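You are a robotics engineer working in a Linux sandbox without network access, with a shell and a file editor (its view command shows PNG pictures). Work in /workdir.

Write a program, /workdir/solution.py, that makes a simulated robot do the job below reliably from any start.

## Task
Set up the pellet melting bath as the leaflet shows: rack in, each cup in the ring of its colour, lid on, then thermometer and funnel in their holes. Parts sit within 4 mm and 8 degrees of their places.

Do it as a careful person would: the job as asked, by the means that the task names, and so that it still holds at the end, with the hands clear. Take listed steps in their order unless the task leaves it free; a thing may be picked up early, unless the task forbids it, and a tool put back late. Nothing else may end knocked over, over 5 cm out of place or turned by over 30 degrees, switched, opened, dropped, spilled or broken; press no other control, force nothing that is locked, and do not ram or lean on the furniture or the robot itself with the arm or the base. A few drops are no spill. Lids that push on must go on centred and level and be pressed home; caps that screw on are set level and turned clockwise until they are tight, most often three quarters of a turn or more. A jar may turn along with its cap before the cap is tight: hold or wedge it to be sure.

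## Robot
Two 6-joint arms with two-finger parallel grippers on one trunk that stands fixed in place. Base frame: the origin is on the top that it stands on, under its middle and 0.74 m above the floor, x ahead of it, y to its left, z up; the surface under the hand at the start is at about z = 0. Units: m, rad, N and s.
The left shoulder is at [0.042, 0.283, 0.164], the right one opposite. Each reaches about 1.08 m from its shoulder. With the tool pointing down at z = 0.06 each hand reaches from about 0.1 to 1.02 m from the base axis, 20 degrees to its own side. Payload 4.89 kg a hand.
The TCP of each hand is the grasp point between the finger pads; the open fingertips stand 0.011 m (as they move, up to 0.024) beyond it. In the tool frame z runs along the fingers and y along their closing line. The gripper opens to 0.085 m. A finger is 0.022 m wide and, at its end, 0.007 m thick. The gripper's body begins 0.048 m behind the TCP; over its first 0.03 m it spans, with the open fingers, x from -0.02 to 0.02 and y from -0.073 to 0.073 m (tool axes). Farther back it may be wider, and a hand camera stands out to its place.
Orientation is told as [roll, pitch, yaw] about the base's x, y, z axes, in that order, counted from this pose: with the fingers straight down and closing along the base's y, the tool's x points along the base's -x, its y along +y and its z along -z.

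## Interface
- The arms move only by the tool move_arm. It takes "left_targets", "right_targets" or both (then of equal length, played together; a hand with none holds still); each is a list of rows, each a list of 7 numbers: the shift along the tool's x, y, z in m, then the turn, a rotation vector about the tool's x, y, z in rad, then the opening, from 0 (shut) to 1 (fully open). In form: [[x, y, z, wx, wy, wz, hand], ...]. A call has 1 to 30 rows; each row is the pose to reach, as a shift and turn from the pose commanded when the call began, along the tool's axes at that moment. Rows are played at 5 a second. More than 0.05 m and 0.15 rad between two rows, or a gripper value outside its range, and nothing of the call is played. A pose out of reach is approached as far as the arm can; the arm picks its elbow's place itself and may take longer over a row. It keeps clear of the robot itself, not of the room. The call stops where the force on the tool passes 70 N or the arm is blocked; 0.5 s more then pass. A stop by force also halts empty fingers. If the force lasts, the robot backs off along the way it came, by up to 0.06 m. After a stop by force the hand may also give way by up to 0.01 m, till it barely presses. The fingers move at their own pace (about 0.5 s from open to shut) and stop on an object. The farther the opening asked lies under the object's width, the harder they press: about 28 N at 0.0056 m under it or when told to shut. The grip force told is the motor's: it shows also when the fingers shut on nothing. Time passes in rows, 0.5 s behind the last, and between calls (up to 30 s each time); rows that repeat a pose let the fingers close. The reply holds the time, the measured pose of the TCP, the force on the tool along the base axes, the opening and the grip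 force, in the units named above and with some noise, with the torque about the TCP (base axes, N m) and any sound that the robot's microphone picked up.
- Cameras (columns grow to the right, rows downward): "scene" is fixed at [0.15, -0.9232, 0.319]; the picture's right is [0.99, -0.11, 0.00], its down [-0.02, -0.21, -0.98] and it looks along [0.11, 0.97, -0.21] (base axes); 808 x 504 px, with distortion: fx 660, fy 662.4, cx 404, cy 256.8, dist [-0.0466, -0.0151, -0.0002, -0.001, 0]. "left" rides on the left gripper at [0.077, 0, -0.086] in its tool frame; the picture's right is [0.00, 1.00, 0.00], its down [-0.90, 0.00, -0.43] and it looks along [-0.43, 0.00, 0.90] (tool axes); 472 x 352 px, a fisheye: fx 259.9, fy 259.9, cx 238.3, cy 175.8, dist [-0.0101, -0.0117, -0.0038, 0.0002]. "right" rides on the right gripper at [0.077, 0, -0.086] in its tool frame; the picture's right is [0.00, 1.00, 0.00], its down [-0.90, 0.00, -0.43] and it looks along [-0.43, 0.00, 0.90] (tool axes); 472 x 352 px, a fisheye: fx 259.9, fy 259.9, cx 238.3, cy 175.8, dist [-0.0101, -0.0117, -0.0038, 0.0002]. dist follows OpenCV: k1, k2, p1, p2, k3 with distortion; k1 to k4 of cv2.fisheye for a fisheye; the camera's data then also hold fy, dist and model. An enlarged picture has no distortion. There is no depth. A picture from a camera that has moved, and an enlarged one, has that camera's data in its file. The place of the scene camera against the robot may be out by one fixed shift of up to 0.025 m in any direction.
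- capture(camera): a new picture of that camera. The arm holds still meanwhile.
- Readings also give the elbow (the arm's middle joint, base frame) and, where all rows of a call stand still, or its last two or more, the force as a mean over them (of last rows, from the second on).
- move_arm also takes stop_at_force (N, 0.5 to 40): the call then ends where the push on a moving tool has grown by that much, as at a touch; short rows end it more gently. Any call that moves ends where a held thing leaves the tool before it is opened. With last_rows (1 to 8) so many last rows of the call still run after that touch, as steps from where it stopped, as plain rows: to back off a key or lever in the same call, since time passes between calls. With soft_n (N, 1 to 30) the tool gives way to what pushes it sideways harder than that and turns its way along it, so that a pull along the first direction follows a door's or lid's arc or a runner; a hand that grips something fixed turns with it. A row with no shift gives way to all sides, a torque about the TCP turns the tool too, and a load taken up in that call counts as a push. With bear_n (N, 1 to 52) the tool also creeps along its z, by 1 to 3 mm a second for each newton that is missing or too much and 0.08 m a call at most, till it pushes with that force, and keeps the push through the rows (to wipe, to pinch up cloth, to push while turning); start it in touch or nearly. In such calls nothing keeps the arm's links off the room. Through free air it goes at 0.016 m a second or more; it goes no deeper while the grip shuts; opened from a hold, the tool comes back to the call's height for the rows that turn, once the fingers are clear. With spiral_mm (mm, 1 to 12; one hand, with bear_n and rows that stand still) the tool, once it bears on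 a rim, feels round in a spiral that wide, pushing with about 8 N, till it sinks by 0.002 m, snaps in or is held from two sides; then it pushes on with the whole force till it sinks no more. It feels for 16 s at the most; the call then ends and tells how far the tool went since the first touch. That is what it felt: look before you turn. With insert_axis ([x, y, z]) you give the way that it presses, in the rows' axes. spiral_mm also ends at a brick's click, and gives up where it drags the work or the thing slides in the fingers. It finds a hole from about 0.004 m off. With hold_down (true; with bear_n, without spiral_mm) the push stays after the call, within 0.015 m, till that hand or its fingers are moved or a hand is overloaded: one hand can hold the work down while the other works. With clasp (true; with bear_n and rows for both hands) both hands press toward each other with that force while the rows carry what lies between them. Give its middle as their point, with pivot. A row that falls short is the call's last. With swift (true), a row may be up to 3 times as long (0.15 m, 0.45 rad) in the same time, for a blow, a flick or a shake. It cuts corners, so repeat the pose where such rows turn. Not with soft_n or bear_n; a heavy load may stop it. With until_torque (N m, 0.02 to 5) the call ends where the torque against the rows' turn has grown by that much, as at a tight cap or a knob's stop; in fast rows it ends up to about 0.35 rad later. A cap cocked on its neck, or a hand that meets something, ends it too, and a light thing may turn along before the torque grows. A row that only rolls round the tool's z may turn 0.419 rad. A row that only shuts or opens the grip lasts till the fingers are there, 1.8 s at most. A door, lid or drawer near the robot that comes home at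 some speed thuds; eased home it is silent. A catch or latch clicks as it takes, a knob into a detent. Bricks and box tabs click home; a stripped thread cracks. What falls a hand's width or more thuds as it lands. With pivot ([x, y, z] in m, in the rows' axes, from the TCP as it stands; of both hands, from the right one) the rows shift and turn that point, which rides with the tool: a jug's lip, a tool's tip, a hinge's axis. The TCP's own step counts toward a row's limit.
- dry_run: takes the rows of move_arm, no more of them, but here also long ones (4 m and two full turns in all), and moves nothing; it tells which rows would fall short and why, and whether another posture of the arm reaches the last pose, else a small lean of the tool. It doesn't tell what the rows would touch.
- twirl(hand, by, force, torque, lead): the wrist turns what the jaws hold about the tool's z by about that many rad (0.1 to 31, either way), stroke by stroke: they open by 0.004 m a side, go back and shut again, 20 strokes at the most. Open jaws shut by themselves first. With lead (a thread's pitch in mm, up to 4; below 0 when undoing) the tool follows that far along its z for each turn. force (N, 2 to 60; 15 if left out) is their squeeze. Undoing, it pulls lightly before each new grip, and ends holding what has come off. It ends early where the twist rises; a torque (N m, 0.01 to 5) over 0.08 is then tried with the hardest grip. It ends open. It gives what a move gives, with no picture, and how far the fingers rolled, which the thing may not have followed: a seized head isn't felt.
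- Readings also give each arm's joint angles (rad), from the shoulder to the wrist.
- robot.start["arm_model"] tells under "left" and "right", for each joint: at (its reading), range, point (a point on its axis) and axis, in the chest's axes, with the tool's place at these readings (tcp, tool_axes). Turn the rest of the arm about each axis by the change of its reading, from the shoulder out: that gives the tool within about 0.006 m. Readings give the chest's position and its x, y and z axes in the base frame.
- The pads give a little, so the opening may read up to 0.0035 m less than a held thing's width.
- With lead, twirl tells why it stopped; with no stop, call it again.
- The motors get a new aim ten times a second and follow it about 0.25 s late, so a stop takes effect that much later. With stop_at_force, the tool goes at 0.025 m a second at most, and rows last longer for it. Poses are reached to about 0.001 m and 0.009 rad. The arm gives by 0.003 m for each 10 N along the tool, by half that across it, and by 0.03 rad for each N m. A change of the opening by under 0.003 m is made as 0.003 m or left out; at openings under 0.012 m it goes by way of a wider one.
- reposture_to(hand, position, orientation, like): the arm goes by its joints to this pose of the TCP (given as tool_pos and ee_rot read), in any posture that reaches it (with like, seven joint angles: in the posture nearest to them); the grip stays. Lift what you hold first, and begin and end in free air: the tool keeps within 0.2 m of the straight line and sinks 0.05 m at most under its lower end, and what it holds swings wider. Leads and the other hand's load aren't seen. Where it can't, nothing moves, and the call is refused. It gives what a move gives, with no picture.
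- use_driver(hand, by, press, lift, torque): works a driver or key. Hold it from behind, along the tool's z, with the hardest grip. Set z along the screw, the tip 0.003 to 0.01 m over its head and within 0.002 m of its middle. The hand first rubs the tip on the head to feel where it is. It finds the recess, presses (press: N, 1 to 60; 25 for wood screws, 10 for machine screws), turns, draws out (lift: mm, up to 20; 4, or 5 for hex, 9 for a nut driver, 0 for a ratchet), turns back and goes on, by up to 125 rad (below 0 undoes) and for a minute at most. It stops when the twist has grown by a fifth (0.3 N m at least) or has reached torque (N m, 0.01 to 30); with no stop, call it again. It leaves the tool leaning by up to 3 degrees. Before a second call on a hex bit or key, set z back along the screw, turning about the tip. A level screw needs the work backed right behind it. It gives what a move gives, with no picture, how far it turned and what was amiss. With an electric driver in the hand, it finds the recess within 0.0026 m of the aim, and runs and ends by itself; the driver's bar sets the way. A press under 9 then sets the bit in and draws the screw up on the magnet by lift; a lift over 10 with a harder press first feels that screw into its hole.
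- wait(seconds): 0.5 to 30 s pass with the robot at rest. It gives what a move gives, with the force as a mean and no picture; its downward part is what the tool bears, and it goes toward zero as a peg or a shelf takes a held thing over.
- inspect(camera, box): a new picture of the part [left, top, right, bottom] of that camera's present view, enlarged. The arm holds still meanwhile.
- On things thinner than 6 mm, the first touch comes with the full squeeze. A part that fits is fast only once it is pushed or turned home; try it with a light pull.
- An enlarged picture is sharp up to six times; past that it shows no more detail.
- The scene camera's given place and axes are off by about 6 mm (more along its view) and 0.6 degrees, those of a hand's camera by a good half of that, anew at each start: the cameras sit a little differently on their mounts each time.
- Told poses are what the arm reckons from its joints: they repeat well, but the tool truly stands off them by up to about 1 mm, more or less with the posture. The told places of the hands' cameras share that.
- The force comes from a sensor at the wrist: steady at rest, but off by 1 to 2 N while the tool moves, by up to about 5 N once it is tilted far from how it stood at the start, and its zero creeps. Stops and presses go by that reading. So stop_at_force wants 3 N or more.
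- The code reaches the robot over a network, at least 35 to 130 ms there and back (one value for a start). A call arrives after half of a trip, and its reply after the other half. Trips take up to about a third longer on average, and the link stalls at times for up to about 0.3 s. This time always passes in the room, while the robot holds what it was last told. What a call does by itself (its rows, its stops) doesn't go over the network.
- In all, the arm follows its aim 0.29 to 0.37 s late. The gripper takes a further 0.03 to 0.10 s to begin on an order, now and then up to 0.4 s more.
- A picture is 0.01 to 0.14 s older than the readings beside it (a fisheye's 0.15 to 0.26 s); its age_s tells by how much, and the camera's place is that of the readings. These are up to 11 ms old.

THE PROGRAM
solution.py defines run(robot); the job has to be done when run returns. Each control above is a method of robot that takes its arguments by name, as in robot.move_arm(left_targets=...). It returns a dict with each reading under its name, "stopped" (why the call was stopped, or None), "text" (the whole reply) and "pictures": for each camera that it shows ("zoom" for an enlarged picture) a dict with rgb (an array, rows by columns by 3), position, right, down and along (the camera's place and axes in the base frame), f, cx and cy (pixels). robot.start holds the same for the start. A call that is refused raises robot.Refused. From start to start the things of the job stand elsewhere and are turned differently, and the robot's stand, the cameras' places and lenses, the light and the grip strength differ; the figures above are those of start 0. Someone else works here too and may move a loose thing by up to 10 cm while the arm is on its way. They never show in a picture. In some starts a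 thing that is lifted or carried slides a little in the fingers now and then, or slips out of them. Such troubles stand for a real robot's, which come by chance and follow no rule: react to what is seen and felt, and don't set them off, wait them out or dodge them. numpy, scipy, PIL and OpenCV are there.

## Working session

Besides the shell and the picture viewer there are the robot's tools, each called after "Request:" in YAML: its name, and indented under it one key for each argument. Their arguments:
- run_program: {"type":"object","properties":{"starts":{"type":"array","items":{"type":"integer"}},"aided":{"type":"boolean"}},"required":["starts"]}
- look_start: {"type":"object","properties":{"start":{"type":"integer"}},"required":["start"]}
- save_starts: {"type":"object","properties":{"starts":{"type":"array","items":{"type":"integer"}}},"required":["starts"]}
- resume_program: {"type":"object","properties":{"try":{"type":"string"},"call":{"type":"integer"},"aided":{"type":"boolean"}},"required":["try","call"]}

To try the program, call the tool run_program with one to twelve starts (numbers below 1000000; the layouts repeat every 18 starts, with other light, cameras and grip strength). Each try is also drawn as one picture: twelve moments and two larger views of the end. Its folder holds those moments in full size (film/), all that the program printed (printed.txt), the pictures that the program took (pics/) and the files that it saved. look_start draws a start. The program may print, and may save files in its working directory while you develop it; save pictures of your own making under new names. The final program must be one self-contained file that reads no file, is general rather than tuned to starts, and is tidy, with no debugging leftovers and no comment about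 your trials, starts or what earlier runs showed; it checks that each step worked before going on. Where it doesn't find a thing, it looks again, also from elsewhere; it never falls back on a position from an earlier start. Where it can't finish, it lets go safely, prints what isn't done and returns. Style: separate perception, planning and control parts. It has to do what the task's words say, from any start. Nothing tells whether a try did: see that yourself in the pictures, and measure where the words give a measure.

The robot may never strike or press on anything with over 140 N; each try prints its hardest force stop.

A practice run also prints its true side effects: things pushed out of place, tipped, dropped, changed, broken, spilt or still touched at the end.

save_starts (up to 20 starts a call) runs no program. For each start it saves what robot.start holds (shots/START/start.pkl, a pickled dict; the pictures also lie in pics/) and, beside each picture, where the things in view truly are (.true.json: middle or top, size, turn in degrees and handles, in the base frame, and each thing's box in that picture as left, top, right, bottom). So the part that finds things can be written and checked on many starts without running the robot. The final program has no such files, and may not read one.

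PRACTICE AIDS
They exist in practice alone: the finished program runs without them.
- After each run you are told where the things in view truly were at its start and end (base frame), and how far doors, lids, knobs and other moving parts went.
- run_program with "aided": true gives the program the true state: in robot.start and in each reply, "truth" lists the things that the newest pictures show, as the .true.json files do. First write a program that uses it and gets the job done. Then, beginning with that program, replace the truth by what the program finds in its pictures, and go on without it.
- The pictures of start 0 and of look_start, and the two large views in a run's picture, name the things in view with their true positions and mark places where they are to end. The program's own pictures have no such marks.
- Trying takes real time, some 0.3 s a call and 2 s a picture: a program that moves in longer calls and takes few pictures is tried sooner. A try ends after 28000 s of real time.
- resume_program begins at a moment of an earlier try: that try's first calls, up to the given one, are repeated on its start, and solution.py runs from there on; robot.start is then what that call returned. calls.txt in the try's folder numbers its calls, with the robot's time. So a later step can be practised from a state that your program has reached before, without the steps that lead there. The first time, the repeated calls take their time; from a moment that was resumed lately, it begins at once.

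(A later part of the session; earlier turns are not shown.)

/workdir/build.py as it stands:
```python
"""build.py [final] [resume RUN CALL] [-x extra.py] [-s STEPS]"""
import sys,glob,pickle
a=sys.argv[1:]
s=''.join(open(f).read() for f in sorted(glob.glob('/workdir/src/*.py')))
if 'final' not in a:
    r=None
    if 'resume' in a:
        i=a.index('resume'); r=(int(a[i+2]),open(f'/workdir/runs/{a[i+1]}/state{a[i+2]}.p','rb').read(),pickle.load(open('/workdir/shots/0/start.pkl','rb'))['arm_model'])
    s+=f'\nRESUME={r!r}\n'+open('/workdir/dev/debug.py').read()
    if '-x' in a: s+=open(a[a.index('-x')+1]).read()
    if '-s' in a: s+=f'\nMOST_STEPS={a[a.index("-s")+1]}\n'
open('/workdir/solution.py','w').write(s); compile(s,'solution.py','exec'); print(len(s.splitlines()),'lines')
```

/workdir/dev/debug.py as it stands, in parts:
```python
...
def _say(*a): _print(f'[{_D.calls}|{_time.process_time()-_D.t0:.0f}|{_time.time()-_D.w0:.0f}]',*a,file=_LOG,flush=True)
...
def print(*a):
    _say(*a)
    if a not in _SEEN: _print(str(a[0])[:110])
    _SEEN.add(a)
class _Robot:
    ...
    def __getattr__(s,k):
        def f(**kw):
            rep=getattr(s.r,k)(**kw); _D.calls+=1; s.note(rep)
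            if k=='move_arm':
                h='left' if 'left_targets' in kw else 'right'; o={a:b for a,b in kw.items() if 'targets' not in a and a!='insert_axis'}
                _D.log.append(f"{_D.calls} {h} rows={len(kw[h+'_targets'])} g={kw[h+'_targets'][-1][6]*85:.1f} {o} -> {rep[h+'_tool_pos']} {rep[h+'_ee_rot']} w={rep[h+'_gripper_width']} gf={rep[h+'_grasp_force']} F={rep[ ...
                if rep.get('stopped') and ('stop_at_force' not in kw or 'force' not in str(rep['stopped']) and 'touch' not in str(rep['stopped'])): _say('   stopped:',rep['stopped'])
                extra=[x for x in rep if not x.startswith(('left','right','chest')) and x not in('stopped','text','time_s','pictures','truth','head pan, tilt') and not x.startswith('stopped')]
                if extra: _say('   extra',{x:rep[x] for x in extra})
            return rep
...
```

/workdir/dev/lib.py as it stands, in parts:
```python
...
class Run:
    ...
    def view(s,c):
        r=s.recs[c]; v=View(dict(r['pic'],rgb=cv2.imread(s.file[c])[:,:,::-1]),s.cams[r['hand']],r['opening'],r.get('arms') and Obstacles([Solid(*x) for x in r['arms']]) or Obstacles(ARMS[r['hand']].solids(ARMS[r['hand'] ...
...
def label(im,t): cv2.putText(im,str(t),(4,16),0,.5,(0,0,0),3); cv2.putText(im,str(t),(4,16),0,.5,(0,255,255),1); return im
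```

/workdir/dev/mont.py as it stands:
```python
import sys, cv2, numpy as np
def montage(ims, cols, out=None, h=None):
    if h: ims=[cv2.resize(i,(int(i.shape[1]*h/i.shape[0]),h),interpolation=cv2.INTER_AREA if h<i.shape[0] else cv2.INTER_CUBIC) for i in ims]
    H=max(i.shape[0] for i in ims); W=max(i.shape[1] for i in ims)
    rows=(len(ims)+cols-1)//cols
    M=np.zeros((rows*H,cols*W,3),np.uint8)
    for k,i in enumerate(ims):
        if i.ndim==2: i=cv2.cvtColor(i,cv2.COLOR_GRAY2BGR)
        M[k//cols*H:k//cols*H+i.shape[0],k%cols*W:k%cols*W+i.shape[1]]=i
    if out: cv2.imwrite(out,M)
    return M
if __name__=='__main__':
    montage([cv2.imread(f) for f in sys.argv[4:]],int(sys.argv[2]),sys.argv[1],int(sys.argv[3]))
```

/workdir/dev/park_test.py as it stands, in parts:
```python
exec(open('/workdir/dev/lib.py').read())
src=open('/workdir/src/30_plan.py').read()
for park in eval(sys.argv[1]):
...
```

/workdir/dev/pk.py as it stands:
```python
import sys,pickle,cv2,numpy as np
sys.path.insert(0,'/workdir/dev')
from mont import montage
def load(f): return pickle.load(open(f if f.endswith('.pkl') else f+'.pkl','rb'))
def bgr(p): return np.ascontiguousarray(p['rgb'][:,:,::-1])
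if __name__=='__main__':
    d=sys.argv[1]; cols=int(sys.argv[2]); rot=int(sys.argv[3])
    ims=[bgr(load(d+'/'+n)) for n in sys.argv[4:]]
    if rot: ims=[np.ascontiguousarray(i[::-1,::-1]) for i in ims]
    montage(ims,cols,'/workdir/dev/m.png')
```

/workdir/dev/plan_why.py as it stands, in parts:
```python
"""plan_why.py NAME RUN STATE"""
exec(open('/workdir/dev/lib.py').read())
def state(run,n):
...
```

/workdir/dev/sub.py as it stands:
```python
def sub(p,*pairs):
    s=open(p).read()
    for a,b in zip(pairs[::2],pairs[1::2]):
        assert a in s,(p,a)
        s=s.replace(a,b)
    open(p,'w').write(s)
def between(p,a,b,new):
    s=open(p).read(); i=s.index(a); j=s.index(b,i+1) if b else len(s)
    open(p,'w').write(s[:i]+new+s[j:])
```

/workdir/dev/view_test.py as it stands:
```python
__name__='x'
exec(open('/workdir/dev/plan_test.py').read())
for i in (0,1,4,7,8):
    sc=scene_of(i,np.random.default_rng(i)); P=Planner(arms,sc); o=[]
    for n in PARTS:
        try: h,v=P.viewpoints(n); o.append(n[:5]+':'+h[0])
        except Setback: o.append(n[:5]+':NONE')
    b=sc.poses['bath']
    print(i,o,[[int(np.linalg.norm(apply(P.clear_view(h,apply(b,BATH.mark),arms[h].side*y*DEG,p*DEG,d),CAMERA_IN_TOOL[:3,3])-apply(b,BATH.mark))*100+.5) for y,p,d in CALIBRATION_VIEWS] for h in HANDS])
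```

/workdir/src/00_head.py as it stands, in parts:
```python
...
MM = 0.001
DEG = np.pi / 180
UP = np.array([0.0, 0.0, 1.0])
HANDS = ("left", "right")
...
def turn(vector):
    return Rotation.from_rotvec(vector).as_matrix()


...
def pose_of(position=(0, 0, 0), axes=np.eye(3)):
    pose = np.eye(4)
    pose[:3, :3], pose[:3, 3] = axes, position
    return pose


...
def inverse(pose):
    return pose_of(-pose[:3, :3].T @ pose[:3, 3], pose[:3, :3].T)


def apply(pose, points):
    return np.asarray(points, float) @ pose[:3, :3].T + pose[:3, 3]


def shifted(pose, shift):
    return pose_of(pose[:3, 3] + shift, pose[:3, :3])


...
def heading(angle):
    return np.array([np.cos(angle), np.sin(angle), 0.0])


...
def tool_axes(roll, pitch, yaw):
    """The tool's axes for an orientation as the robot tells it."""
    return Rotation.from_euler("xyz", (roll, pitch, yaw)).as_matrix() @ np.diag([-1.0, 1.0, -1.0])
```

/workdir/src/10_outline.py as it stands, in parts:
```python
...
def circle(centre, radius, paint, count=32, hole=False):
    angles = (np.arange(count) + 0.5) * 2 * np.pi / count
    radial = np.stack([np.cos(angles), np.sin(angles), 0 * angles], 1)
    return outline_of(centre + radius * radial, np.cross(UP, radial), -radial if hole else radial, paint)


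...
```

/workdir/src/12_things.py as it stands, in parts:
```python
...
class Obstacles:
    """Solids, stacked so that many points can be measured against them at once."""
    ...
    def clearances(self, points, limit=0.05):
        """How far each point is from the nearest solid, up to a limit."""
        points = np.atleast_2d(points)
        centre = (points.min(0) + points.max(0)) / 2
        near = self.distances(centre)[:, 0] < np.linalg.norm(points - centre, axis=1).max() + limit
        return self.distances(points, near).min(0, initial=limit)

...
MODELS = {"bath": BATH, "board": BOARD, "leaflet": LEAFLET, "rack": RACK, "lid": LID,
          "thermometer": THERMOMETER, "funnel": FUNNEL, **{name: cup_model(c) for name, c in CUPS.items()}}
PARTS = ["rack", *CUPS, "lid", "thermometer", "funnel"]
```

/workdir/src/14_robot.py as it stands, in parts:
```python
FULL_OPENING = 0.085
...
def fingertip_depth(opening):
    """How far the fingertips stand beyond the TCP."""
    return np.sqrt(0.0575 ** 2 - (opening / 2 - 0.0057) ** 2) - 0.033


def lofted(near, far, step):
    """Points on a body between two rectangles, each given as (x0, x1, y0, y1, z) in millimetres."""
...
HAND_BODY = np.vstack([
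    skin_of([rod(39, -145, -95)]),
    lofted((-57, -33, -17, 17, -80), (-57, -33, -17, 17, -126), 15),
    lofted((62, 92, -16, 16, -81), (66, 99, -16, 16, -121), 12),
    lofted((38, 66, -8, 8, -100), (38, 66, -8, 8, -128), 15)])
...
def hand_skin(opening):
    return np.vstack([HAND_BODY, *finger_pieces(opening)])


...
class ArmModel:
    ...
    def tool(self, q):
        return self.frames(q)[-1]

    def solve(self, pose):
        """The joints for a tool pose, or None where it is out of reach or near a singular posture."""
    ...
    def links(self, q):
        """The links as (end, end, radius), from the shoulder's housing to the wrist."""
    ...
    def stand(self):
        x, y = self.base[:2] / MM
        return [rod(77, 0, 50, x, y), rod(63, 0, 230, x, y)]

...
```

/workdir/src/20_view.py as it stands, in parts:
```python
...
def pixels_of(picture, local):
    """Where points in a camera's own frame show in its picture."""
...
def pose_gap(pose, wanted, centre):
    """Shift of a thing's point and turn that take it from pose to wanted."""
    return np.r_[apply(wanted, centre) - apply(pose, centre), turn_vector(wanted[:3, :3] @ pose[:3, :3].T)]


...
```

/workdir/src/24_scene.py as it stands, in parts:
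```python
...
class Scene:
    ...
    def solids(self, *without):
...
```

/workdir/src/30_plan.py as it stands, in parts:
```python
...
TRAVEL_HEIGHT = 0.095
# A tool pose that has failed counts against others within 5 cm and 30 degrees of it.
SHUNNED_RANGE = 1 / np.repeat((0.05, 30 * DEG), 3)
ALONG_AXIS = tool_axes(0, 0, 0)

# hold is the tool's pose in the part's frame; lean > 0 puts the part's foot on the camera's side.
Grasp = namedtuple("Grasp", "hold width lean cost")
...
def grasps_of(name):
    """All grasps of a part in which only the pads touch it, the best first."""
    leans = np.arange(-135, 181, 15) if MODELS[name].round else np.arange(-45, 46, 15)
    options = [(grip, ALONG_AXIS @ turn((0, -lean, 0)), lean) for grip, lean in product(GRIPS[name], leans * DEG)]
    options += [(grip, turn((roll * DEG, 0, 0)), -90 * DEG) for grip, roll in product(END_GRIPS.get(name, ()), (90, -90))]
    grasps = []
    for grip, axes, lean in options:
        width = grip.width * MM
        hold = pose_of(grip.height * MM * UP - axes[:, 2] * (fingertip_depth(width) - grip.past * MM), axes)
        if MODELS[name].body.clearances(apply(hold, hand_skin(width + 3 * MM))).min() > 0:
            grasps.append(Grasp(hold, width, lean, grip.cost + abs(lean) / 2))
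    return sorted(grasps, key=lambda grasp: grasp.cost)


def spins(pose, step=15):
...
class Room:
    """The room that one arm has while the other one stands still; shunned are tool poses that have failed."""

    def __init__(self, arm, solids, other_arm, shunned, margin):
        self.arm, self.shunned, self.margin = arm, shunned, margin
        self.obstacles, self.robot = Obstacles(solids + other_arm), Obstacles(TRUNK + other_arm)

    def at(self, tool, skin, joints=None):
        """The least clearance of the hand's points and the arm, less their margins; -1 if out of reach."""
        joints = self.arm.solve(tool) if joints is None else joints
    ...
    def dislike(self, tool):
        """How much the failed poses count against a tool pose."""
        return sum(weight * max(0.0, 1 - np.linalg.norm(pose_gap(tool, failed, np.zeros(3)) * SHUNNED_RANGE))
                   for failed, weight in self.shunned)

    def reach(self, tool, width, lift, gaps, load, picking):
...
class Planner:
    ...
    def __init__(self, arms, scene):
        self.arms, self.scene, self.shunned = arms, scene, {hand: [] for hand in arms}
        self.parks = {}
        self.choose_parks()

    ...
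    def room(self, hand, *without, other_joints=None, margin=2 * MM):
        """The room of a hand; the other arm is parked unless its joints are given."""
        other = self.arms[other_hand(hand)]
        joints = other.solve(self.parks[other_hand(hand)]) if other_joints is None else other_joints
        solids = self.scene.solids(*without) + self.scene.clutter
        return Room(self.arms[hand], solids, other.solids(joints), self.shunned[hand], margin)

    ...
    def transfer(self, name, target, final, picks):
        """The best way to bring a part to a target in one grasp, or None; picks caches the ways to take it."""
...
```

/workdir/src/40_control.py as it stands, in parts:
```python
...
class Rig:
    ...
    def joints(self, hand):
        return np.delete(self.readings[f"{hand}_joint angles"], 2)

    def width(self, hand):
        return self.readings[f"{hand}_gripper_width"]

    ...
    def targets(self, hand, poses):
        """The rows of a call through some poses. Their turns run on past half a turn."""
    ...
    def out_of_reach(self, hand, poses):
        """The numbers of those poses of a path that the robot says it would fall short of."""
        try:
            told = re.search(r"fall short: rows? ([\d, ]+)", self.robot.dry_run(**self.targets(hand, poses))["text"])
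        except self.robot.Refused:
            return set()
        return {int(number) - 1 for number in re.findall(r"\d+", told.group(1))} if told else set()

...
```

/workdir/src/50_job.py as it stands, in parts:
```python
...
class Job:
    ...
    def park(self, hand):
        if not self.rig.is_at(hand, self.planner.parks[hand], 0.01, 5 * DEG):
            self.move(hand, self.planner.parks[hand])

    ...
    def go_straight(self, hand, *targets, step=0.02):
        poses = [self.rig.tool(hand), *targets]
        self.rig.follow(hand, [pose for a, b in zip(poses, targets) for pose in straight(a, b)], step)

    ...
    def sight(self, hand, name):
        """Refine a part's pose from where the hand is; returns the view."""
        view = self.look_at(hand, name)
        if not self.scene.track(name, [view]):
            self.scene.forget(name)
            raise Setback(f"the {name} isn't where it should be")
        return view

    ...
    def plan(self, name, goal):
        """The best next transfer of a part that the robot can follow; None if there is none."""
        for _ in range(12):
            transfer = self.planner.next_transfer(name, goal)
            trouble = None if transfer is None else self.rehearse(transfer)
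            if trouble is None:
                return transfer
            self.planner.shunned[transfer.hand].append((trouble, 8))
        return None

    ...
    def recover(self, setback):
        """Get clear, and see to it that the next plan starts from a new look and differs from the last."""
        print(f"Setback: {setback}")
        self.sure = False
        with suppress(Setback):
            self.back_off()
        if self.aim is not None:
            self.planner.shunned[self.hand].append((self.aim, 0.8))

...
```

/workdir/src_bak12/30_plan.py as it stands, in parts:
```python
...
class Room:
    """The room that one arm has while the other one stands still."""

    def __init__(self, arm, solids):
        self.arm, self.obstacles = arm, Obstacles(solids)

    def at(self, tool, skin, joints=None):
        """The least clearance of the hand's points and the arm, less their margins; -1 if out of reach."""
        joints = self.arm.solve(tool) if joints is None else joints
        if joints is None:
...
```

```bash
cd /workdir && export OMP_NUM_THREADS=1 OPENBLAS_NUM_THREADS=1 && cat > dev/x_dry2.py <<'EOF'
def run(robot):
    j=Job(robot); rig=j.rig
    for h in HANDS:
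        t=rig.tool(h); j.go_straight(h,shifted(t,max(0,.42-t[2,3])*UP),step=.04)
    for h in HANDS: j.park(h)
    j.planner.parks['left']=pose_of((0.27,0.2,0.59),ALONG_AXIS); j.park('left')
    rng=np.random.default_rng(1); out=[]; hand='right'; arm=rig.arms[hand]; other=rig.arms['left']
    body=Obstacles(other.solids(rig.joints('left'))); q0=rig.joints(hand)
    while len(out)<500:
        pos=other.base*(1,1,0)+heading(rng.uniform(-1.5,0.1))*rng.uniform(.1,.2)+UP*rng.uniform(0.01,.07)
        ax=turn(heading(rng.uniform(0,6.3))*rng.uniform(0,.6))@tool_axes(0,0,rng.uniform(-np.pi,np.pi))
        tgt=pose_of(pos,ax); safe=pose_of((pos[0]+.13,pos[1]-.1,pos[2]+.05),ax)
        qs=arm.solve(safe); c=body.clearances(apply(tgt,hand_skin(FULL_OPENING)),.1).min()
        if qs is None or arm.solve(tgt) is None or not 0.01<c<0.06: continue
        path=[arm.tool(q) for q in np.linspace(q0,qs,7)[1:]]+[tgt]
        op=rng.choice([.2,.6,1.]); back=inverse(rig.tool(hand))
        rows=rig.targets(hand,path)[hand+'_targets']
        for r in rows: r[6]=float(op)
        try: r=robot.dry_run(**{hand+'_targets':rows})['text']
        except robot.Refused as e: r='REFUSED '+str(e)
        out.append((hand,safe,tgt,op,r))
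    _pickle.dump((out,{h:rig.joints(h) for h in HANDS},robot.start['arm_model']),open('dry.p','wb'))
EOF
python build.py -x dev/x_dry2.py; grep -E "PLAN|REHEA|Setback|lower" runs/016_start1/log.txt | cut -c1-170 | tail -12
```

```text
2243 lines
[408|292|1151]  REHEARSAL FAILED at pick [205.7 362.5  33. ] [ 0.1 -1.8 -9.8]
[408|292|1151] Setback: there is no safe way to move the thermometer
[443|301|1193] PLAN thermometer left stage [240.  485.6   2.3] w=11 lean=-90 open=23 cost=6.51 (1.54,0.30)
[449|305|1205] PLAN thermometer right stage [285.6 280.   11.3] w=11 lean=-90 open=18 cost=7.33 (2.06,0.89)
[458|309|1221] PLAN thermometer right stage [285.6 280.   11.3] w=38 lean=90 open=60 cost=147.98 (143.89,0.91)
[478|311|1256]  lower: -0.7 mm left [0.4, 0.3, 0.8] True
[483|313|1264] PLAN thermometer left final w=38 lean=45 open=60 cost=1.81 (0.40,0.53)
[507|316|1315]  lower: 10.9 mm left [2.0, -0.8, 3.8] True
[517|317|1346]  lower: 10.9 mm left [0.1, -1.8, 3.3] True
[527|318|1376]  lower: 6.6 mm left [1.9, -3.6, 1.1] True
[532|319|1384] PLAN funnel left final w=50 lean=15 open=72 cost=1.26 (0.72,0.23)
[554|321|1434]  lower: -0.7 mm left [-0.1, -0.3, 1.4] True
```

Request:
run_program:
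  starts: [1]
  aided: true

```text
start 1: the program ran to its end; ended at 75 s after 508 calls; force stops 0; side effects: none; picture: runs/018_start1/film.png
truly, at the start (base frame, m): cup rack middle [0.395, 0.24, 0.043], turned -105.0 degrees; white pellet cup middle [0.226, -0.196, 0.039], turned 68.0 degrees; brown pellet cup middle [0.217, 0.066, 0.039], turned 21.0 degrees; yellow pellet cup middle [0.453, -0.018, 0.03], turned 28.0 degrees; black pellet cup middle [0.229, -0.276, 0.039], turned 11.0 degrees; bath lid middle [0.371, -0.216, 0.042], turned -178.0 degrees; dial thermometer middle [0.207, 0.317, 0.015], turned -180.0 degrees; filling funnel middle [0.238, 0.2, 0.068], turned -90.0 degrees; bath leaflet middle [0.601, 0.053, 0.133], turned -90.0 degrees; melting bath middle [0.346, -0.005, 0.033], turned -90.0 degrees; bath board middle [0.31, -0.005, 0.04], turned -90.0 degrees
truly, at the end (base frame, m): cup rack middle [0.395, 0.24, 0.043], turned -105.0 degrees; white pellet cup middle [0.226, -0.196, 0.039], turned 68.0 degrees; brown pellet cup middle [0.217, 0.066, 0.039], turned 21.0 degrees; yellow pellet cup middle [0.453, -0.018, 0.03], turned 28.0 degrees; black pellet cup middle [0.229, -0.276, 0.039], turned 11.0 degrees; bath lid middle [0.371, -0.216, 0.042], turned -178.0 degrees; dial thermometer middle [0.207, 0.317, 0.015], turned -180.0 degrees; filling funnel middle [0.238, 0.2, 0.068], turned -90.0 degrees; red-jointed horn segment middle [0.413, -0.431, 0.026], turned -109.0 degrees; red-jointed horn segment middle [0.324, -0.469, 0.027], turned -62.0 degrees; red-jointed horn segment middle [0.415, -0.52, 0.027], turned -81.0 degrees; red-jointed horn tip middle [0.333, -0.567, 0.036], turned -125.0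 degrees; red-jointed horn segment middle [0.245, -0.496, 0.026], turned -104.0 degrees
```

```bash
cd /workdir && export OMP_NUM_THREADS=1 OPENBLAS_NUM_THREADS=1 && cat > /tmp/a.py <<'EOF'
exec(open('/workdir/dev/lib.py').read())
out,J,_=pickle.load(open('/workdir/runs/018_start1/dry.p','rb'))
L=ARMS['left']; rows=[]
import collections
why=collections.Counter()
for hand,safe,tgt,op,r in out:
    m=re.search(r"fall short: rows? ([\d, ]+)",r); bad={int(x) for x in re.findall(r"\d+",m.group(1))} if m else set()
    if bad-{7}: continue
    w=re.search(r'row 7: ([^;]*); short by ([\d.]+)',r)
    why[w and w.group(1)]+=1
    q=ARMS[hand].solve(tgt)
    st=Obstacles(L.stand()); li=Obstacles(L.solids(J['left'])[2:])
    P=apply(tgt,hand_skin(FULL_OPENING)); links=ARMS[hand].links(q)
    cores = np.array([link[0] + share * (link[1] - link[0]) for link in links for share in np.arange(9) / 8]); radii = np.repeat([link[2] for link in links], 9)
    c=st.clearances(P,.2); i=c.argmin()
    rows.append((bool(bad),c.min()/MM,li.clearances(P,.2).min()/MM,(Obstacles(L.solids(J['left'])).clearances(cores,.3)-radii).min()/MM,op,float(w.group(2))*1000 if w else 0,*(hand_skin(FULL_OPENING)[i]/MM),P[i,2]/MM))
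print(why); A=np.array(rows); print(len(A))
A=A[A[:,3]>20]
for lo in range(10,60,4):
    s=A[(np.minimum(A[:,1],A[:,2])>=lo)&(np.minimum(A[:,1],A[:,2])<lo+4)]; print(lo,len(s),s[:,0].mean().round(2))
B=A[A[:,0]>0]; print(B[np.argsort(-np.minimum(B[:,1],B[:,2]))][:25].round(0))
print([r for *_,r in out if 'row 7' in r][0])
EOF
python /tmp/a.py
```

```text
Counter({None: 443, "the arm would meet the robot's body": 42, 'the arm would meet the other arm': 15})
500
10 40 0.32
14 45 0.2
18 54 0.13
22 40 0.1
26 40 0.05
30 56 0.04
34 39 0.0
38 31 0.06
42 33 0.03
46 31 0.0
50 30 0.0
54 30 0.0
58 6 0.0
[[   1.   56.   44.   63.    1.    4.  -57.   17.  -80.   97.]
 [   1.   42.   43.   43.    1.   42.  -57.  -17. -126.  157.]
 [   1.   38.   53.   26.    1.   17.  -20.   73.  -53.   62.]
 [   1.   33.   35.   34.    0.   48.   20.   70.  -88.  124.]
 [   1.   38.   32.   43.    0.   20.  -20.   70.  -88.  128.]
 [   1.   27.   36.   56.    1.    4.  -20.   74.  -42.   76.]
 [   1.   26.   43.   37.    0.   17.   20.  -70.  -88.  109.]
 [   1.   33.   25.   32.    1.   21.  -20.   74.  -42.   57.]
 [   1.   24.   26.   30.    1.    7.   20.   74.  -42.   69.]
 [   1.   24.   43.   70.    0.    8.   17.   66.  -34.   64.]
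 [   1.   23.   25.   52.    1.    8.  -57.   17.  -80.  129.]
 [   1.   22.   26.   39.    1.    5.  -20.  -74.  -42.   52.]
 [   1.   21.   21.   32.    1.    8.  -20.   74.  -42.   68.]
 [   1.   21.   20.   36.    1.   27.  -57.  -17. -126.  170.]
 [   1.   20.   43.   61.    1.    7.   20.   74.  -42.   63.]
 [   1.   28.   20.   32.    1.    4.   20.  -70.  -88.  132.]
 [   1.   19.   30.   57.    1.    9.  -11.  -56.    4.   29.]
 [   1.   18.   18.   56.    0.    7.  -11.   56.    4.   45.]
 [   1.   18.   40.   58.    1.   15.  -20.   74.  -42.   67.]
 [   1.   18.   22.   21.    1.    8.  -11.   56.    4.   24.]
 [   1.   17.   25.   73.    1.    8.  -11.   56.    4.   60.]
 [   1.   16.   17.   72.    0.   12.    7.  -56.    4.   56.]
 [   1.   20.   16.   47.    1.   27.  -20.   74.  -42.   99.]
 [   1.   16.   17.   59.    0.    7.  -20.   74.  -42.  107.]
 [   1.   16.   17.   35.    1.    5.  -57.  -17. -103.  161.]]
right hand would fall short: row 7 (row 7: the arm would meet the other arm; short by 0.007 m and 0.0 rad; no clear posture reaches the last pose from here; it does with the tool turned by [0.157, 0.192, -0.087] rad about the base axes)
```

```bash
cd /workdir && export OMP_NUM_THREADS=1 OPENBLAS_NUM_THREADS=1 && cat > dev/x_hand.py <<'EOF'
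def run(robot):
    j=Job(robot); rig=j.rig; out=[]; hand='right'
    cam=robot.start['pictures']['scene']; C=pose_of(cam['position'],np.stack([cam[k] for k in('right','down','along')],1))
    for yaw,op in ((0,.02),(90,.02),(90,.045),(90,.085),(0,.085)):
        rig.openings[hand]=op
        p=np.array([0.26,-0.55,0.2]); sight=p-C[:3,3]; base=np.arctan2(sight[1],sight[0])-np.pi/2
        j.go_straight(hand,pose_of(p,tool_axes(0,0,base+yaw*DEG)),step=.03)
        px=pixels_of(dict(cam,model=None),apply(inverse(C),p+0.04*UP))
        r=robot.inspect(camera='scene',box=[int(px[0]-150),int(px[1]-150),int(px[0]+150),int(px[1]+150)])['pictures']['zoom']
        out.append((r,rig.tool(hand),rig.width(hand)))
    _pickle.dump(out,open('hand.p','wb'))
EOF
python build.py -x dev/x_hand.py
```

```text
2232 lines
```

Request:
run_program:
  starts: [0]
  aided: true

```text
start 0: the program ran to its end; ended at 19 s after 10 calls; force stops 0; side effects: none; picture: runs/019_start0/film.png
truly, at the start (base frame, m): cup rack middle [0.377, 0.183, 0.039], turned 81.0 degrees; white pellet cup middle [0.248, -0.119, 0.039], turned -87.0 degrees; brown pellet cup middle [0.212, -0.03, 0.039], turned -112.0 degrees; yellow pellet cup middle [0.212, -0.411, 0.039], turned -97.0 degrees; black pellet cup middle [0.205, -0.247, 0.039], turned 36.0 degrees; bath lid middle [0.346, -0.35, 0.042], turned -90.0 degrees; dial thermometer middle [0.25, 0.227, 0.015], turned 4.0 degrees; filling funnel middle [0.238, 0.1, 0.068], turned -90.0 degrees; bath leaflet middle [0.587, -0.149, 0.133], turned -84.0 degrees; melting bath middle [0.346, -0.105, 0.033], turned -90.0 degrees; bath board middle [0.31, -0.105, 0.04], turned -90.0 degrees
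truly, at the end (base frame, m): cup rack middle [0.377, 0.183, 0.039], turned 81.0 degrees; white pellet cup middle [0.248, -0.119, 0.039], turned -87.0 degrees; brown pellet cup middle [0.212, -0.03, 0.039], turned -112.0 degrees; yellow pellet cup middle [0.212, -0.411, 0.039], turned -97.0 degrees; black pellet cup middle [0.205, -0.247, 0.039], turned 36.0 degrees; bath lid middle [0.346, -0.35, 0.042], turned -90.0 degrees; dial thermometer middle [0.25, 0.227, 0.015], turned 4.0 degrees; filling funnel middle [0.238, 0.1, 0.068], turned -90.0 degrees; red-jointed horn segment middle [0.245, -0.596, 0.026], turned -104.0 degrees; red-jointed horn segment middle [0.324, -0.569, 0.027], turned -62.0 degrees; red-jointed horn tip middle [0.333, -0.667, 0.036], turned -125.0 degrees; red-jointed horn segment middle [0.244, -0.686, 0.027], turned -71.0 degrees; red-jointed horn segment middle [0.413, -0.531, 0.026], turned -109.0 degrees; red-jointed horn segment middle [0.415, -0.62, 0.027], turned -81.0 degrees; red-jointed horn segment middle [0.411, -0.706, 0.026], turned -64.0 degrees; skull cap middle [0.31, -0.86, 0.037], turned -90.0 degrees
```

```bash
cd /workdir && export OMP_NUM_THREADS=1 OPENBLAS_NUM_THREADS=1 && cat > /tmp/a.py <<'EOF'
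exec(open('/workdir/dev/lib.py').read())
out=pickle.load(open('/workdir/runs/019_start0/hand.p','rb')); ims=[]
for pic,tool,w in out:
    C=pose_of(pic['position'],np.stack([pic[k] for k in('right','down','along')],1)); im=cv2.convertScaleAbs(bgr(pic),alpha=1.8)
    for u,v in pixels_of(pic,apply(inverse(C)@tool,hand_skin(round(w,3)))): cv2.circle(im,(int(round(u)),int(round(v))),0,(0,255,255),-1)
    ims.append(label(im,w)); print(im.shape)
montage([ims[i] for i in (0,1,2,4)],2,'/workdir/dev/m.png')
EOF
python /tmp/a.py
```

```text
(507, 808, 3)
(507, 808, 3)
(507, 808, 3)
(507, 808, 3)
(507, 808, 3)
```

View /workdir/dev/m.png

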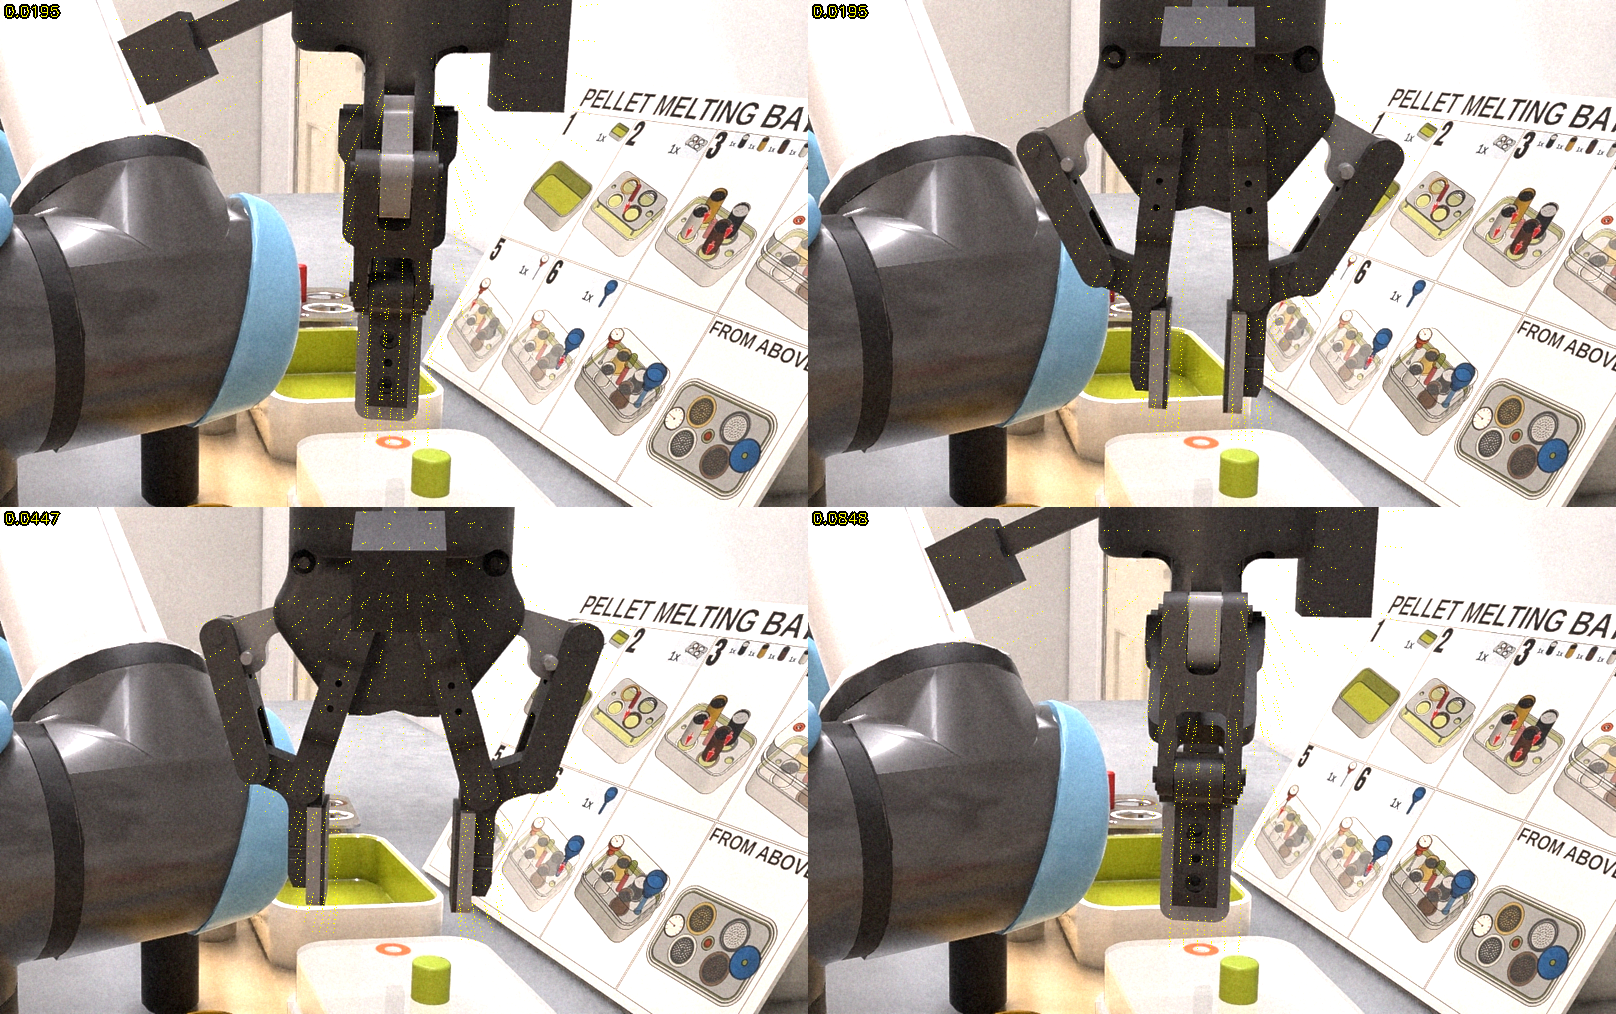

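```bash
cd /workdir && export OMP_NUM_THREADS=1 OPENBLAS_NUM_THREADS=1 && cat > /tmp/a.py <<'EOF'
exec(open('/workdir/dev/lib.py').read())
from scipy.optimize import least_squares
out=pickle.load(open('/workdir/runs/019_start0/hand.p','rb')); ims=[]
def cam(pic,d): return pose_of(pic['position']+d,np.stack([pic[k] for k in('right','down','along')],1))
def proj(i,d,P): pic,tool,w=out[i]; return pixels_of(pic,apply(inverse(cam(pic,d))@tool,P))
obs=[]
def near(i,sy,extra=0):
    pic,tool,w=out[i]; c=[np.array([sx*.011,s*(w/2+extra),fingertip_depth(w)]) for sx in(-1,1) for s in(-1,1)]
    c=sorted(c,key=lambda p:np.linalg.norm(apply(tool,p)-pic['position']))[:2]
    return sorted(c,key=lambda p:proj(i,np.zeros(3),p)[0])[sy]
obs=[(1,near(1,0),(1168-808,409)),(1,near(1,1),(1224-808,412)),(2,near(2,0),(325,399)),(2,near(2,1),(452,405)),(4,near(4,0,.007),(1161-808,413)),(4,near(4,1,.007),(1229-808,414)),(0,near(0,0,.007),(356,419)),(0,near(0,1,.007),(419,420))]
r=least_squares(lambda d:np.concatenate([proj(i,d,p)-q for i,p,q in obs]),np.zeros(3)); d=r.x; print(d/MM,r.fun)
def finger_pieces(opening):
    face, tip = opening / 2 / MM, fingertip_depth(opening) / MM
    knuckle = -93 + 0.9 * (tip - 11) + 0.2*(42.5-face)
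    finger = [
        lofted((-11, 11, face, face + 7.5, tip), (-11, 11, face, face + 13.5, tip - 7), 5),
        lofted((-11, 11, face, face + 13.5, tip - 7), (-11, 11, face, face + 14, tip - 38), 7),
        lofted((-14, 14, face + 1, face + 16, tip - 38), (-14, 14, face, face + 32, tip - 48), 10),
        lofted((-14, 14, face, face + 32, tip - 48), (-17, 17, 20, 69, tip - 94), 12),
        lofted((-17, 17, 20, 69, tip - 94), (-17, 17, 20, 66, tip - 105), 12),
        lofted((-14, 14, face+1, face + 14, tip - 44), (-19.5, 19.5, 7, 20, -80), 12)]
    palm = lofted((-20, 20, -22, 22, -48), (-30, 30, -42, 42, -95), 15)
    return finger + [piece * (1, -1, 1) for piece in finger] + [palm]
for i,(pic,tool,w) in enumerate(out):
    im=cv2.convertScaleAbs(bgr(pic),alpha=2.2)
    for piece in finger_pieces(w): cv2.polylines(im,[cv2.convexHull(proj(i,d,piece).round().astype(np.int32))],True,(0,255,0),1)
    for u,v in proj(i,d,HAND_BODY): cv2.circle(im,(int(round(u)),int(round(v))),1,(0,0,255),-1)
    ims.append(label(im[:450,100:660].copy(),w))
montage(ims,3,'/workdir/dev/m.png')
EOF
python /tmp/a.py
```

```text
[ 2.69 -1.94 -8.88] [ 0.31  1.17 -0.33  1.58  0.3   1.05  0.19  1.58 -0.85 -1.82  0.46  1.12 -0.15 -3.68  0.1  -0.91]
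```

View /workdir/dev/m.png

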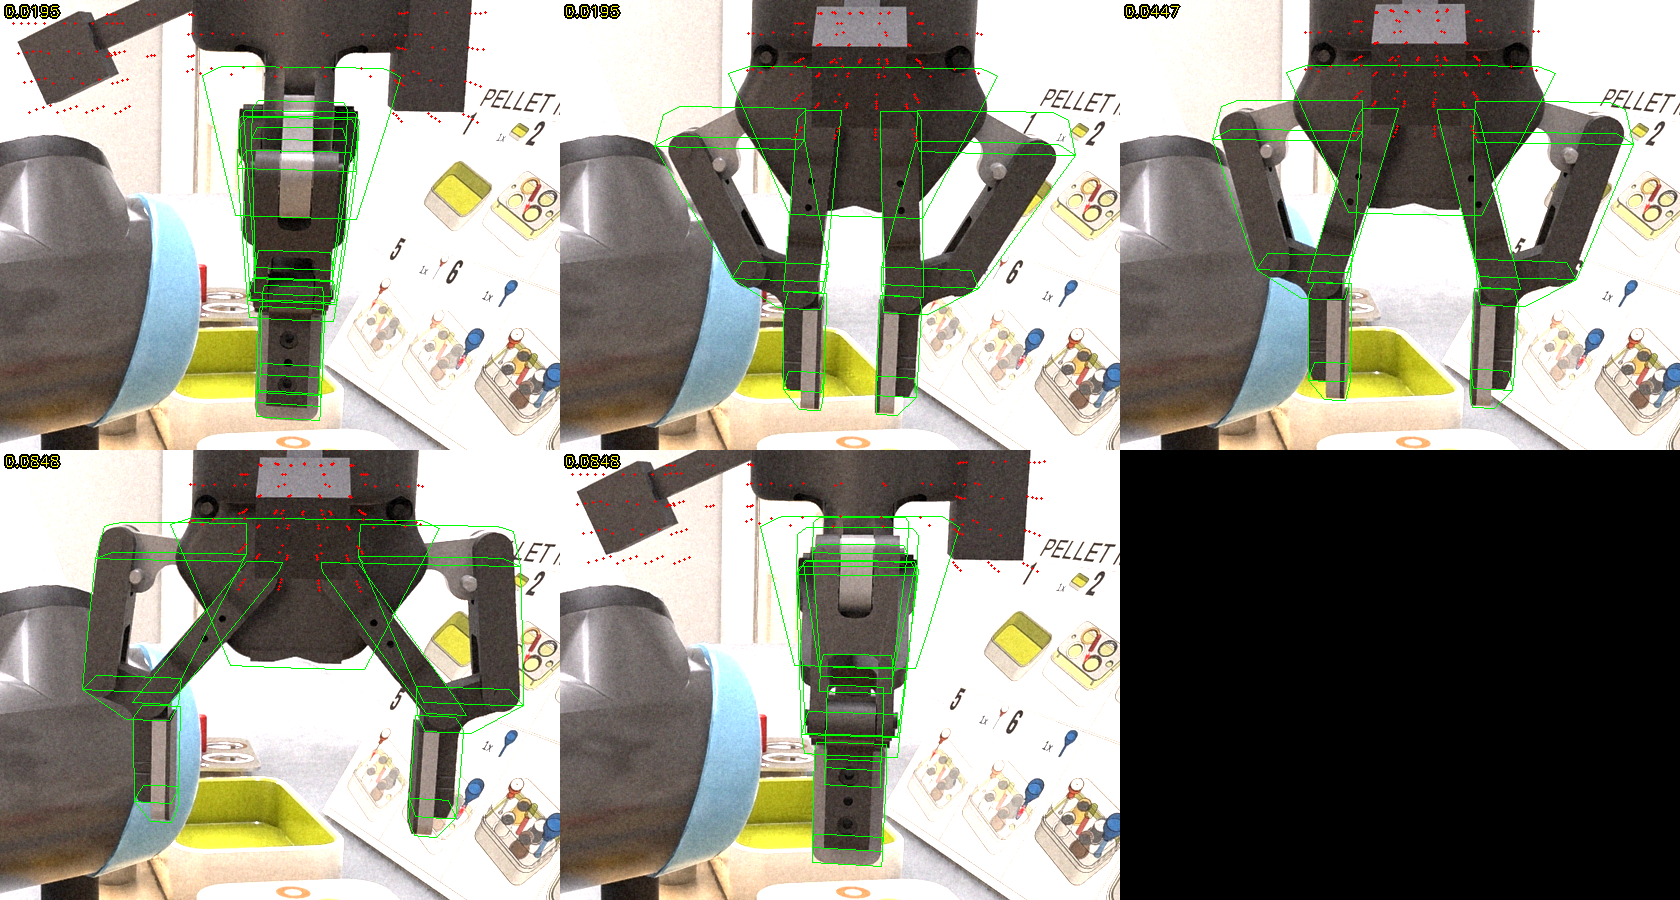

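```bash
cd /workdir && export OMP_NUM_THREADS=1 OPENBLAS_NUM_THREADS=1 && python - <<'EOF'
exec(open('/workdir/dev/lib.py').read())
print(len(hand_skin(.06)),{n:len(grasps_of(n)) for n in PARTS})
EOF
cat > /tmp/e.py <<'EOF'
exec(open('/workdir/dev/sub.py').read())
between('src/14_robot.py','        lofted((-14, 14, face + 1, face + 16, tip - 38)','    return finger + [','''        lofted((-14, 14, face + 1, face + 16, tip - 38), (-14.5, 14.5, face, face + 32, tip - 48), 10),
        lofted((-14.5, 14.5, face, face + 32, tip - 48), (-17, 17, 30, 66 + face / 10, tip - 100), 14),
        lofted((-14, 14, face, face + 14, tip - 44), (-19.5, 19.5, 7, 20, -80), 15)]
    palm = lofted((-17, 17, -22, 22, -48), (-20, 20, -44, 44, -95), 18)
''')
between('src/30_plan.py','    grasps = []\n    for grip, axes, lean','    return sorted(grasps','''    grasps = []
    for (grip, axes, lean), aside in product(options, (0, -6, 6)):
        width, depth = grip.width * MM, fingertip_depth(grip.width * MM) - grip.past * MM
        hold = pose_of(grip.height * MM * UP + axes @ (aside * MM, 0, -depth), axes)
        # Only a grasp from the side may be set off across the pads.
        if ((aside == 0 or abs(np.cos(lean)) < 0.3)
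                and MODELS[name].body.clearances(apply(hold, hand_skin(width + 3 * MM))).min() > 0):
            grasps.append(Grasp(hold, width, lean, grip.cost + abs(lean) / 2 + abs(aside) / 12))
''')
sub('dev/debug.py',"            if k=='move_arm':","            if k=='dry_run' and 'fall short' in rep['text']: _say('   dry text',rep['text'][:260])\n            if k=='move_arm':")
EOF
python /tmp/e.py; python - <<'EOF'
exec(open('/workdir/dev/lib.py').read())
print(len(hand_skin(.06)),{n:len(grasps_of(n)) for n in PARTS})
R=Run('017_start6'); ims=[]
cs=[c for c in sorted(R.recs) if R.recs[c]['pic'].get('model')=='fisheye']
seen=set()
for c in cs:
    k=round(R.recs[c]['opening']*100)
    if k in seen: continue
    seen.add(k); v=R.view(c); im=bgr(v.picture).copy(); im=cv2.convertScaleAbs(im,alpha=1.6)
    cv2.drawContours(im,cv2.findContours(v.free,cv2.RETR_LIST,cv2.CHAIN_APPROX_NONE)[0],-1,(0,0,255),1); ims.append(label(im,k))
montage(ims[:6],3,'/workdir/dev/m.png')
EOF
time python dev/plan_why.py thermometer 017_start1 228 | awk '$NF>0'
```

```text
1066 {'rack': 7, 'yellow cup': 92, 'black cup': 92, 'white cup': 92, 'brown cup': 92, 'lid': 5, 'thermometer': 125, 'funnel': 64}
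916 {'rack': 7, 'yellow cup': 147, 'black cup': 147, 'white cup': 147, 'brown cup': 147, 'lid': 5, 'thermometer': 206, 'funnel': 99}
foot [205.33 268.27  11.89] axis [-0.01  1.    0.08] [0.27 0.2  0.59]
   right w38 h91 b-90 [  5.  45.  44.   7. 126.] [-0.    0.08 -1.  ] [-0.01  1.    0.08] 1.9 1
   right w38 h91 b90 [  5.  45.  44.   6. 126.] [-0.    0.08 -1.  ] [ 0.01 -1.   -0.08] 1.7 1
   right w38 h93 b-105 [  3.  61.  44.   7. 130.] [-0.    0.34 -0.94] [-0.    0.94  0.34] 2.3 1
   right w16 h73 b-90 [  4.  12.  37.   4. 128.] [ 0.26  0.08 -0.96] [-0.01  1.    0.08] None 1
   right w16 h73 b90 [  3.  54.  44.  11. 127.] [-0.    0.08 -1.  ] [ 0.01 -1.   -0.08] 1.9 1
   right w38 h85 b-90 [  5.  48.  44.   9. 126.] [-0.    0.08 -1.  ] [-0.01  1.    0.08] 1.9 1
   right w38 h97 b-90 [  6.  43.  44.   5. 125.] [-0.    0.08 -1.  ] [-0.01  1.    0.08] 1.8 1
   right w38 h97 b90 [  6.  43.  44.   4. 125.] [-0.    0.08 -1.  ] [ 0.01 -1.   -0.08] 1.7 1
   right w38 h85 b90 [  5.  48.  44.   8. 126.] [-0.    0.08 -1.  ] [ 0.01 -1.   -0.08] 1.7 1
   right w38 h92 b-105 [  5.  63.  44.   7. 130.] [-0.    0.34 -0.94] [-0.    0.94  0.34] 2.1 1
   right w16 h72 b-75 [  5.  29.  44.   8. 121.] [ 0.   -0.18 -0.98] [-0.01  0.98 -0.18] 2.0 1
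   right w16 h72 b75 [  5.  29.  43.   8. 121.] [ 0.   -0.18 -0.98] [ 0.01 -0.98  0.18] 1.7 1
   right w11 h91 b-90 [  6.  42.  44.  12. 125.] [-0.    0.08 -1.  ] [1.   0.01 0.  ] 1.7 1
real	0m7.745s
user	0m7.115s
sys	0m0.077s
```

View /workdir/dev/m.png

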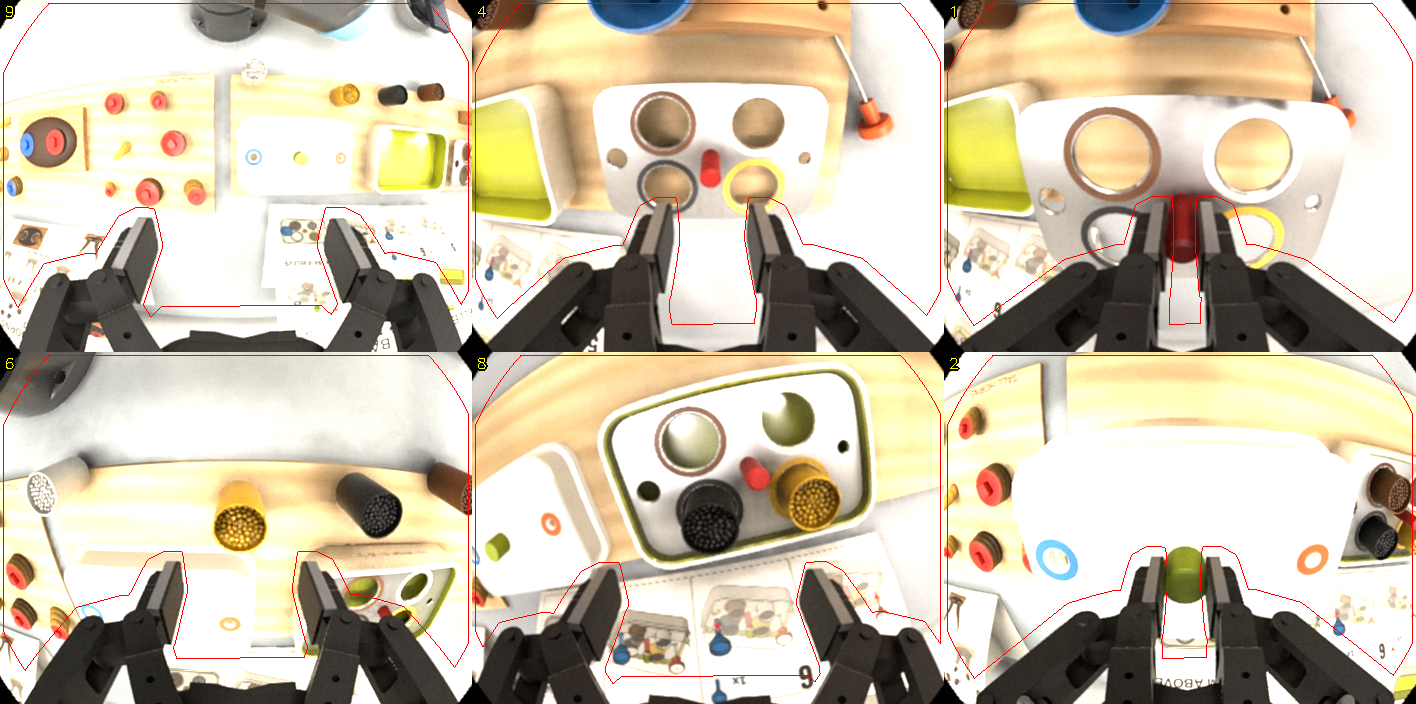

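```bash
cd /workdir && export OMP_NUM_THREADS=1 OPENBLAS_NUM_THREADS=1 && cat > /tmp/e.py <<'EOF'
exec(open('/workdir/dev/sub.py').read())
sub('src/30_plan.py','''# A tool pose that has failed counts against others within 5 cm and 30 degrees of it.
SHUNNED_RANGE = 1 / np.repeat((0.05, 30 * DEG), 3)
''','',
'''# hold is the tool's pose''','''# A tool pose that has failed, which counts against others within a distance (a degree counts as 1.7 mm).
Failure = namedtuple("Failure", "tool weight distance")
# hold is the tool's pose''',
'''        return sum(weight * max(0.0, 1 - np.linalg.norm(pose_gap(tool, failed, np.zeros(3)) * SHUNNED_RANGE))
                   for failed, weight in self.shunned)
''','''        gaps = [pose_gap(tool, failure.tool, np.zeros(3)) * np.repeat((1, 0.1), 3) for failure in self.failures]
        return sum(failure.weight * max(0.0, 1 - np.linalg.norm(gap) / failure.distance)
                   for failure, gap in zip(self.failures, gaps))
''',
'''"""The room that one arm has while the other one stands still; shunned are tool poses that have failed."""''','''"""The room that one arm has while the other one stands still."""''',
'other_arm, shunned, margin):\n        self.arm, self.shunned, self.margin = arm, shunned, margin','other_arm, failures, margin):\n        self.arm, self.failures, self.margin = arm, failures, margin',
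'self.scene, self.shunned = arms','self.scene, self.failures = arms','self.shunned[hand], margin','self.failures[hand], margin')
sub('src/50_job.py','self.planner.shunned[transfer.hand].append((trouble, 8))','self.planner.failures[transfer.hand] += [Failure(trouble, 1.2, 0.05), Failure(trouble, 99, 0.004)]',
'self.planner.shunned[self.hand].append((self.aim, 0.8))','self.planner.failures[self.hand].append(Failure(self.aim, 0.8, 0.05))','for _ in range(12):\n            transfer','for _ in range(20):\n            transfer')
EOF
python /tmp/e.py; grep -n shunned src/*.py dev/*.py; python dev/view_test.py | tail -3;  python dev/plan_real.py 017_start1 017_start2 017_start11 | grep -v board; python build.py resume 017_start1 228
```

```text
4 ['rack:l', 'yello:r', 'black:r', 'white:r', 'brown:l', 'lid:r', 'therm:l', 'funne:l'] [[25, 26, 31], [25, 26, 31]]
7 ['rack:l', 'yello:r', 'black:r', 'white:r', 'brown:r', 'lid:r', 'therm:l', 'funne:r'] [[25, 26, 31], [25, 26, 31]]
8 ['rack:l', 'yello:r', 'black:r', 'white:r', 'brown:l', 'lid:r', 'therm:l', 'funne:l'] [[25, 26, 31], [25, 26, 31]]
017_start1 rack:l b0 c0.1 | yello:l b0 c0.1 | black:r b0 c0.2 | white:r b0 c0.2 | brown:l b0 c0.2 | lid:r b0 c0.2 | therm:r(stage 261,381) b90 c6.5 | therm:l b30 c1.7 | funne:l b0 c0.2 19s
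017_start2 rack:l b0 c0.6 | yello:r b0 c0.1 | black:r b0 c0.0 | white:r b-15 c1.0 | brown:r b0 c0.0 | lid:r b0 c0.1 | therm:r b60 c3.1 | funne:r b0 c0.3 13s
017_start11 therm:l(stage 441,361) b-60 c4.1 | rack:l b0 c0.1 | yello:l b0 c0.3 | black:r b-15 c1.0 | white:l b0 c0.1 | brown:l b0 c0.3 | lid:r b0 c0.1 | therm:l b45 c1.9 | funne:l b0 c0.2 15s
2226 lines
```

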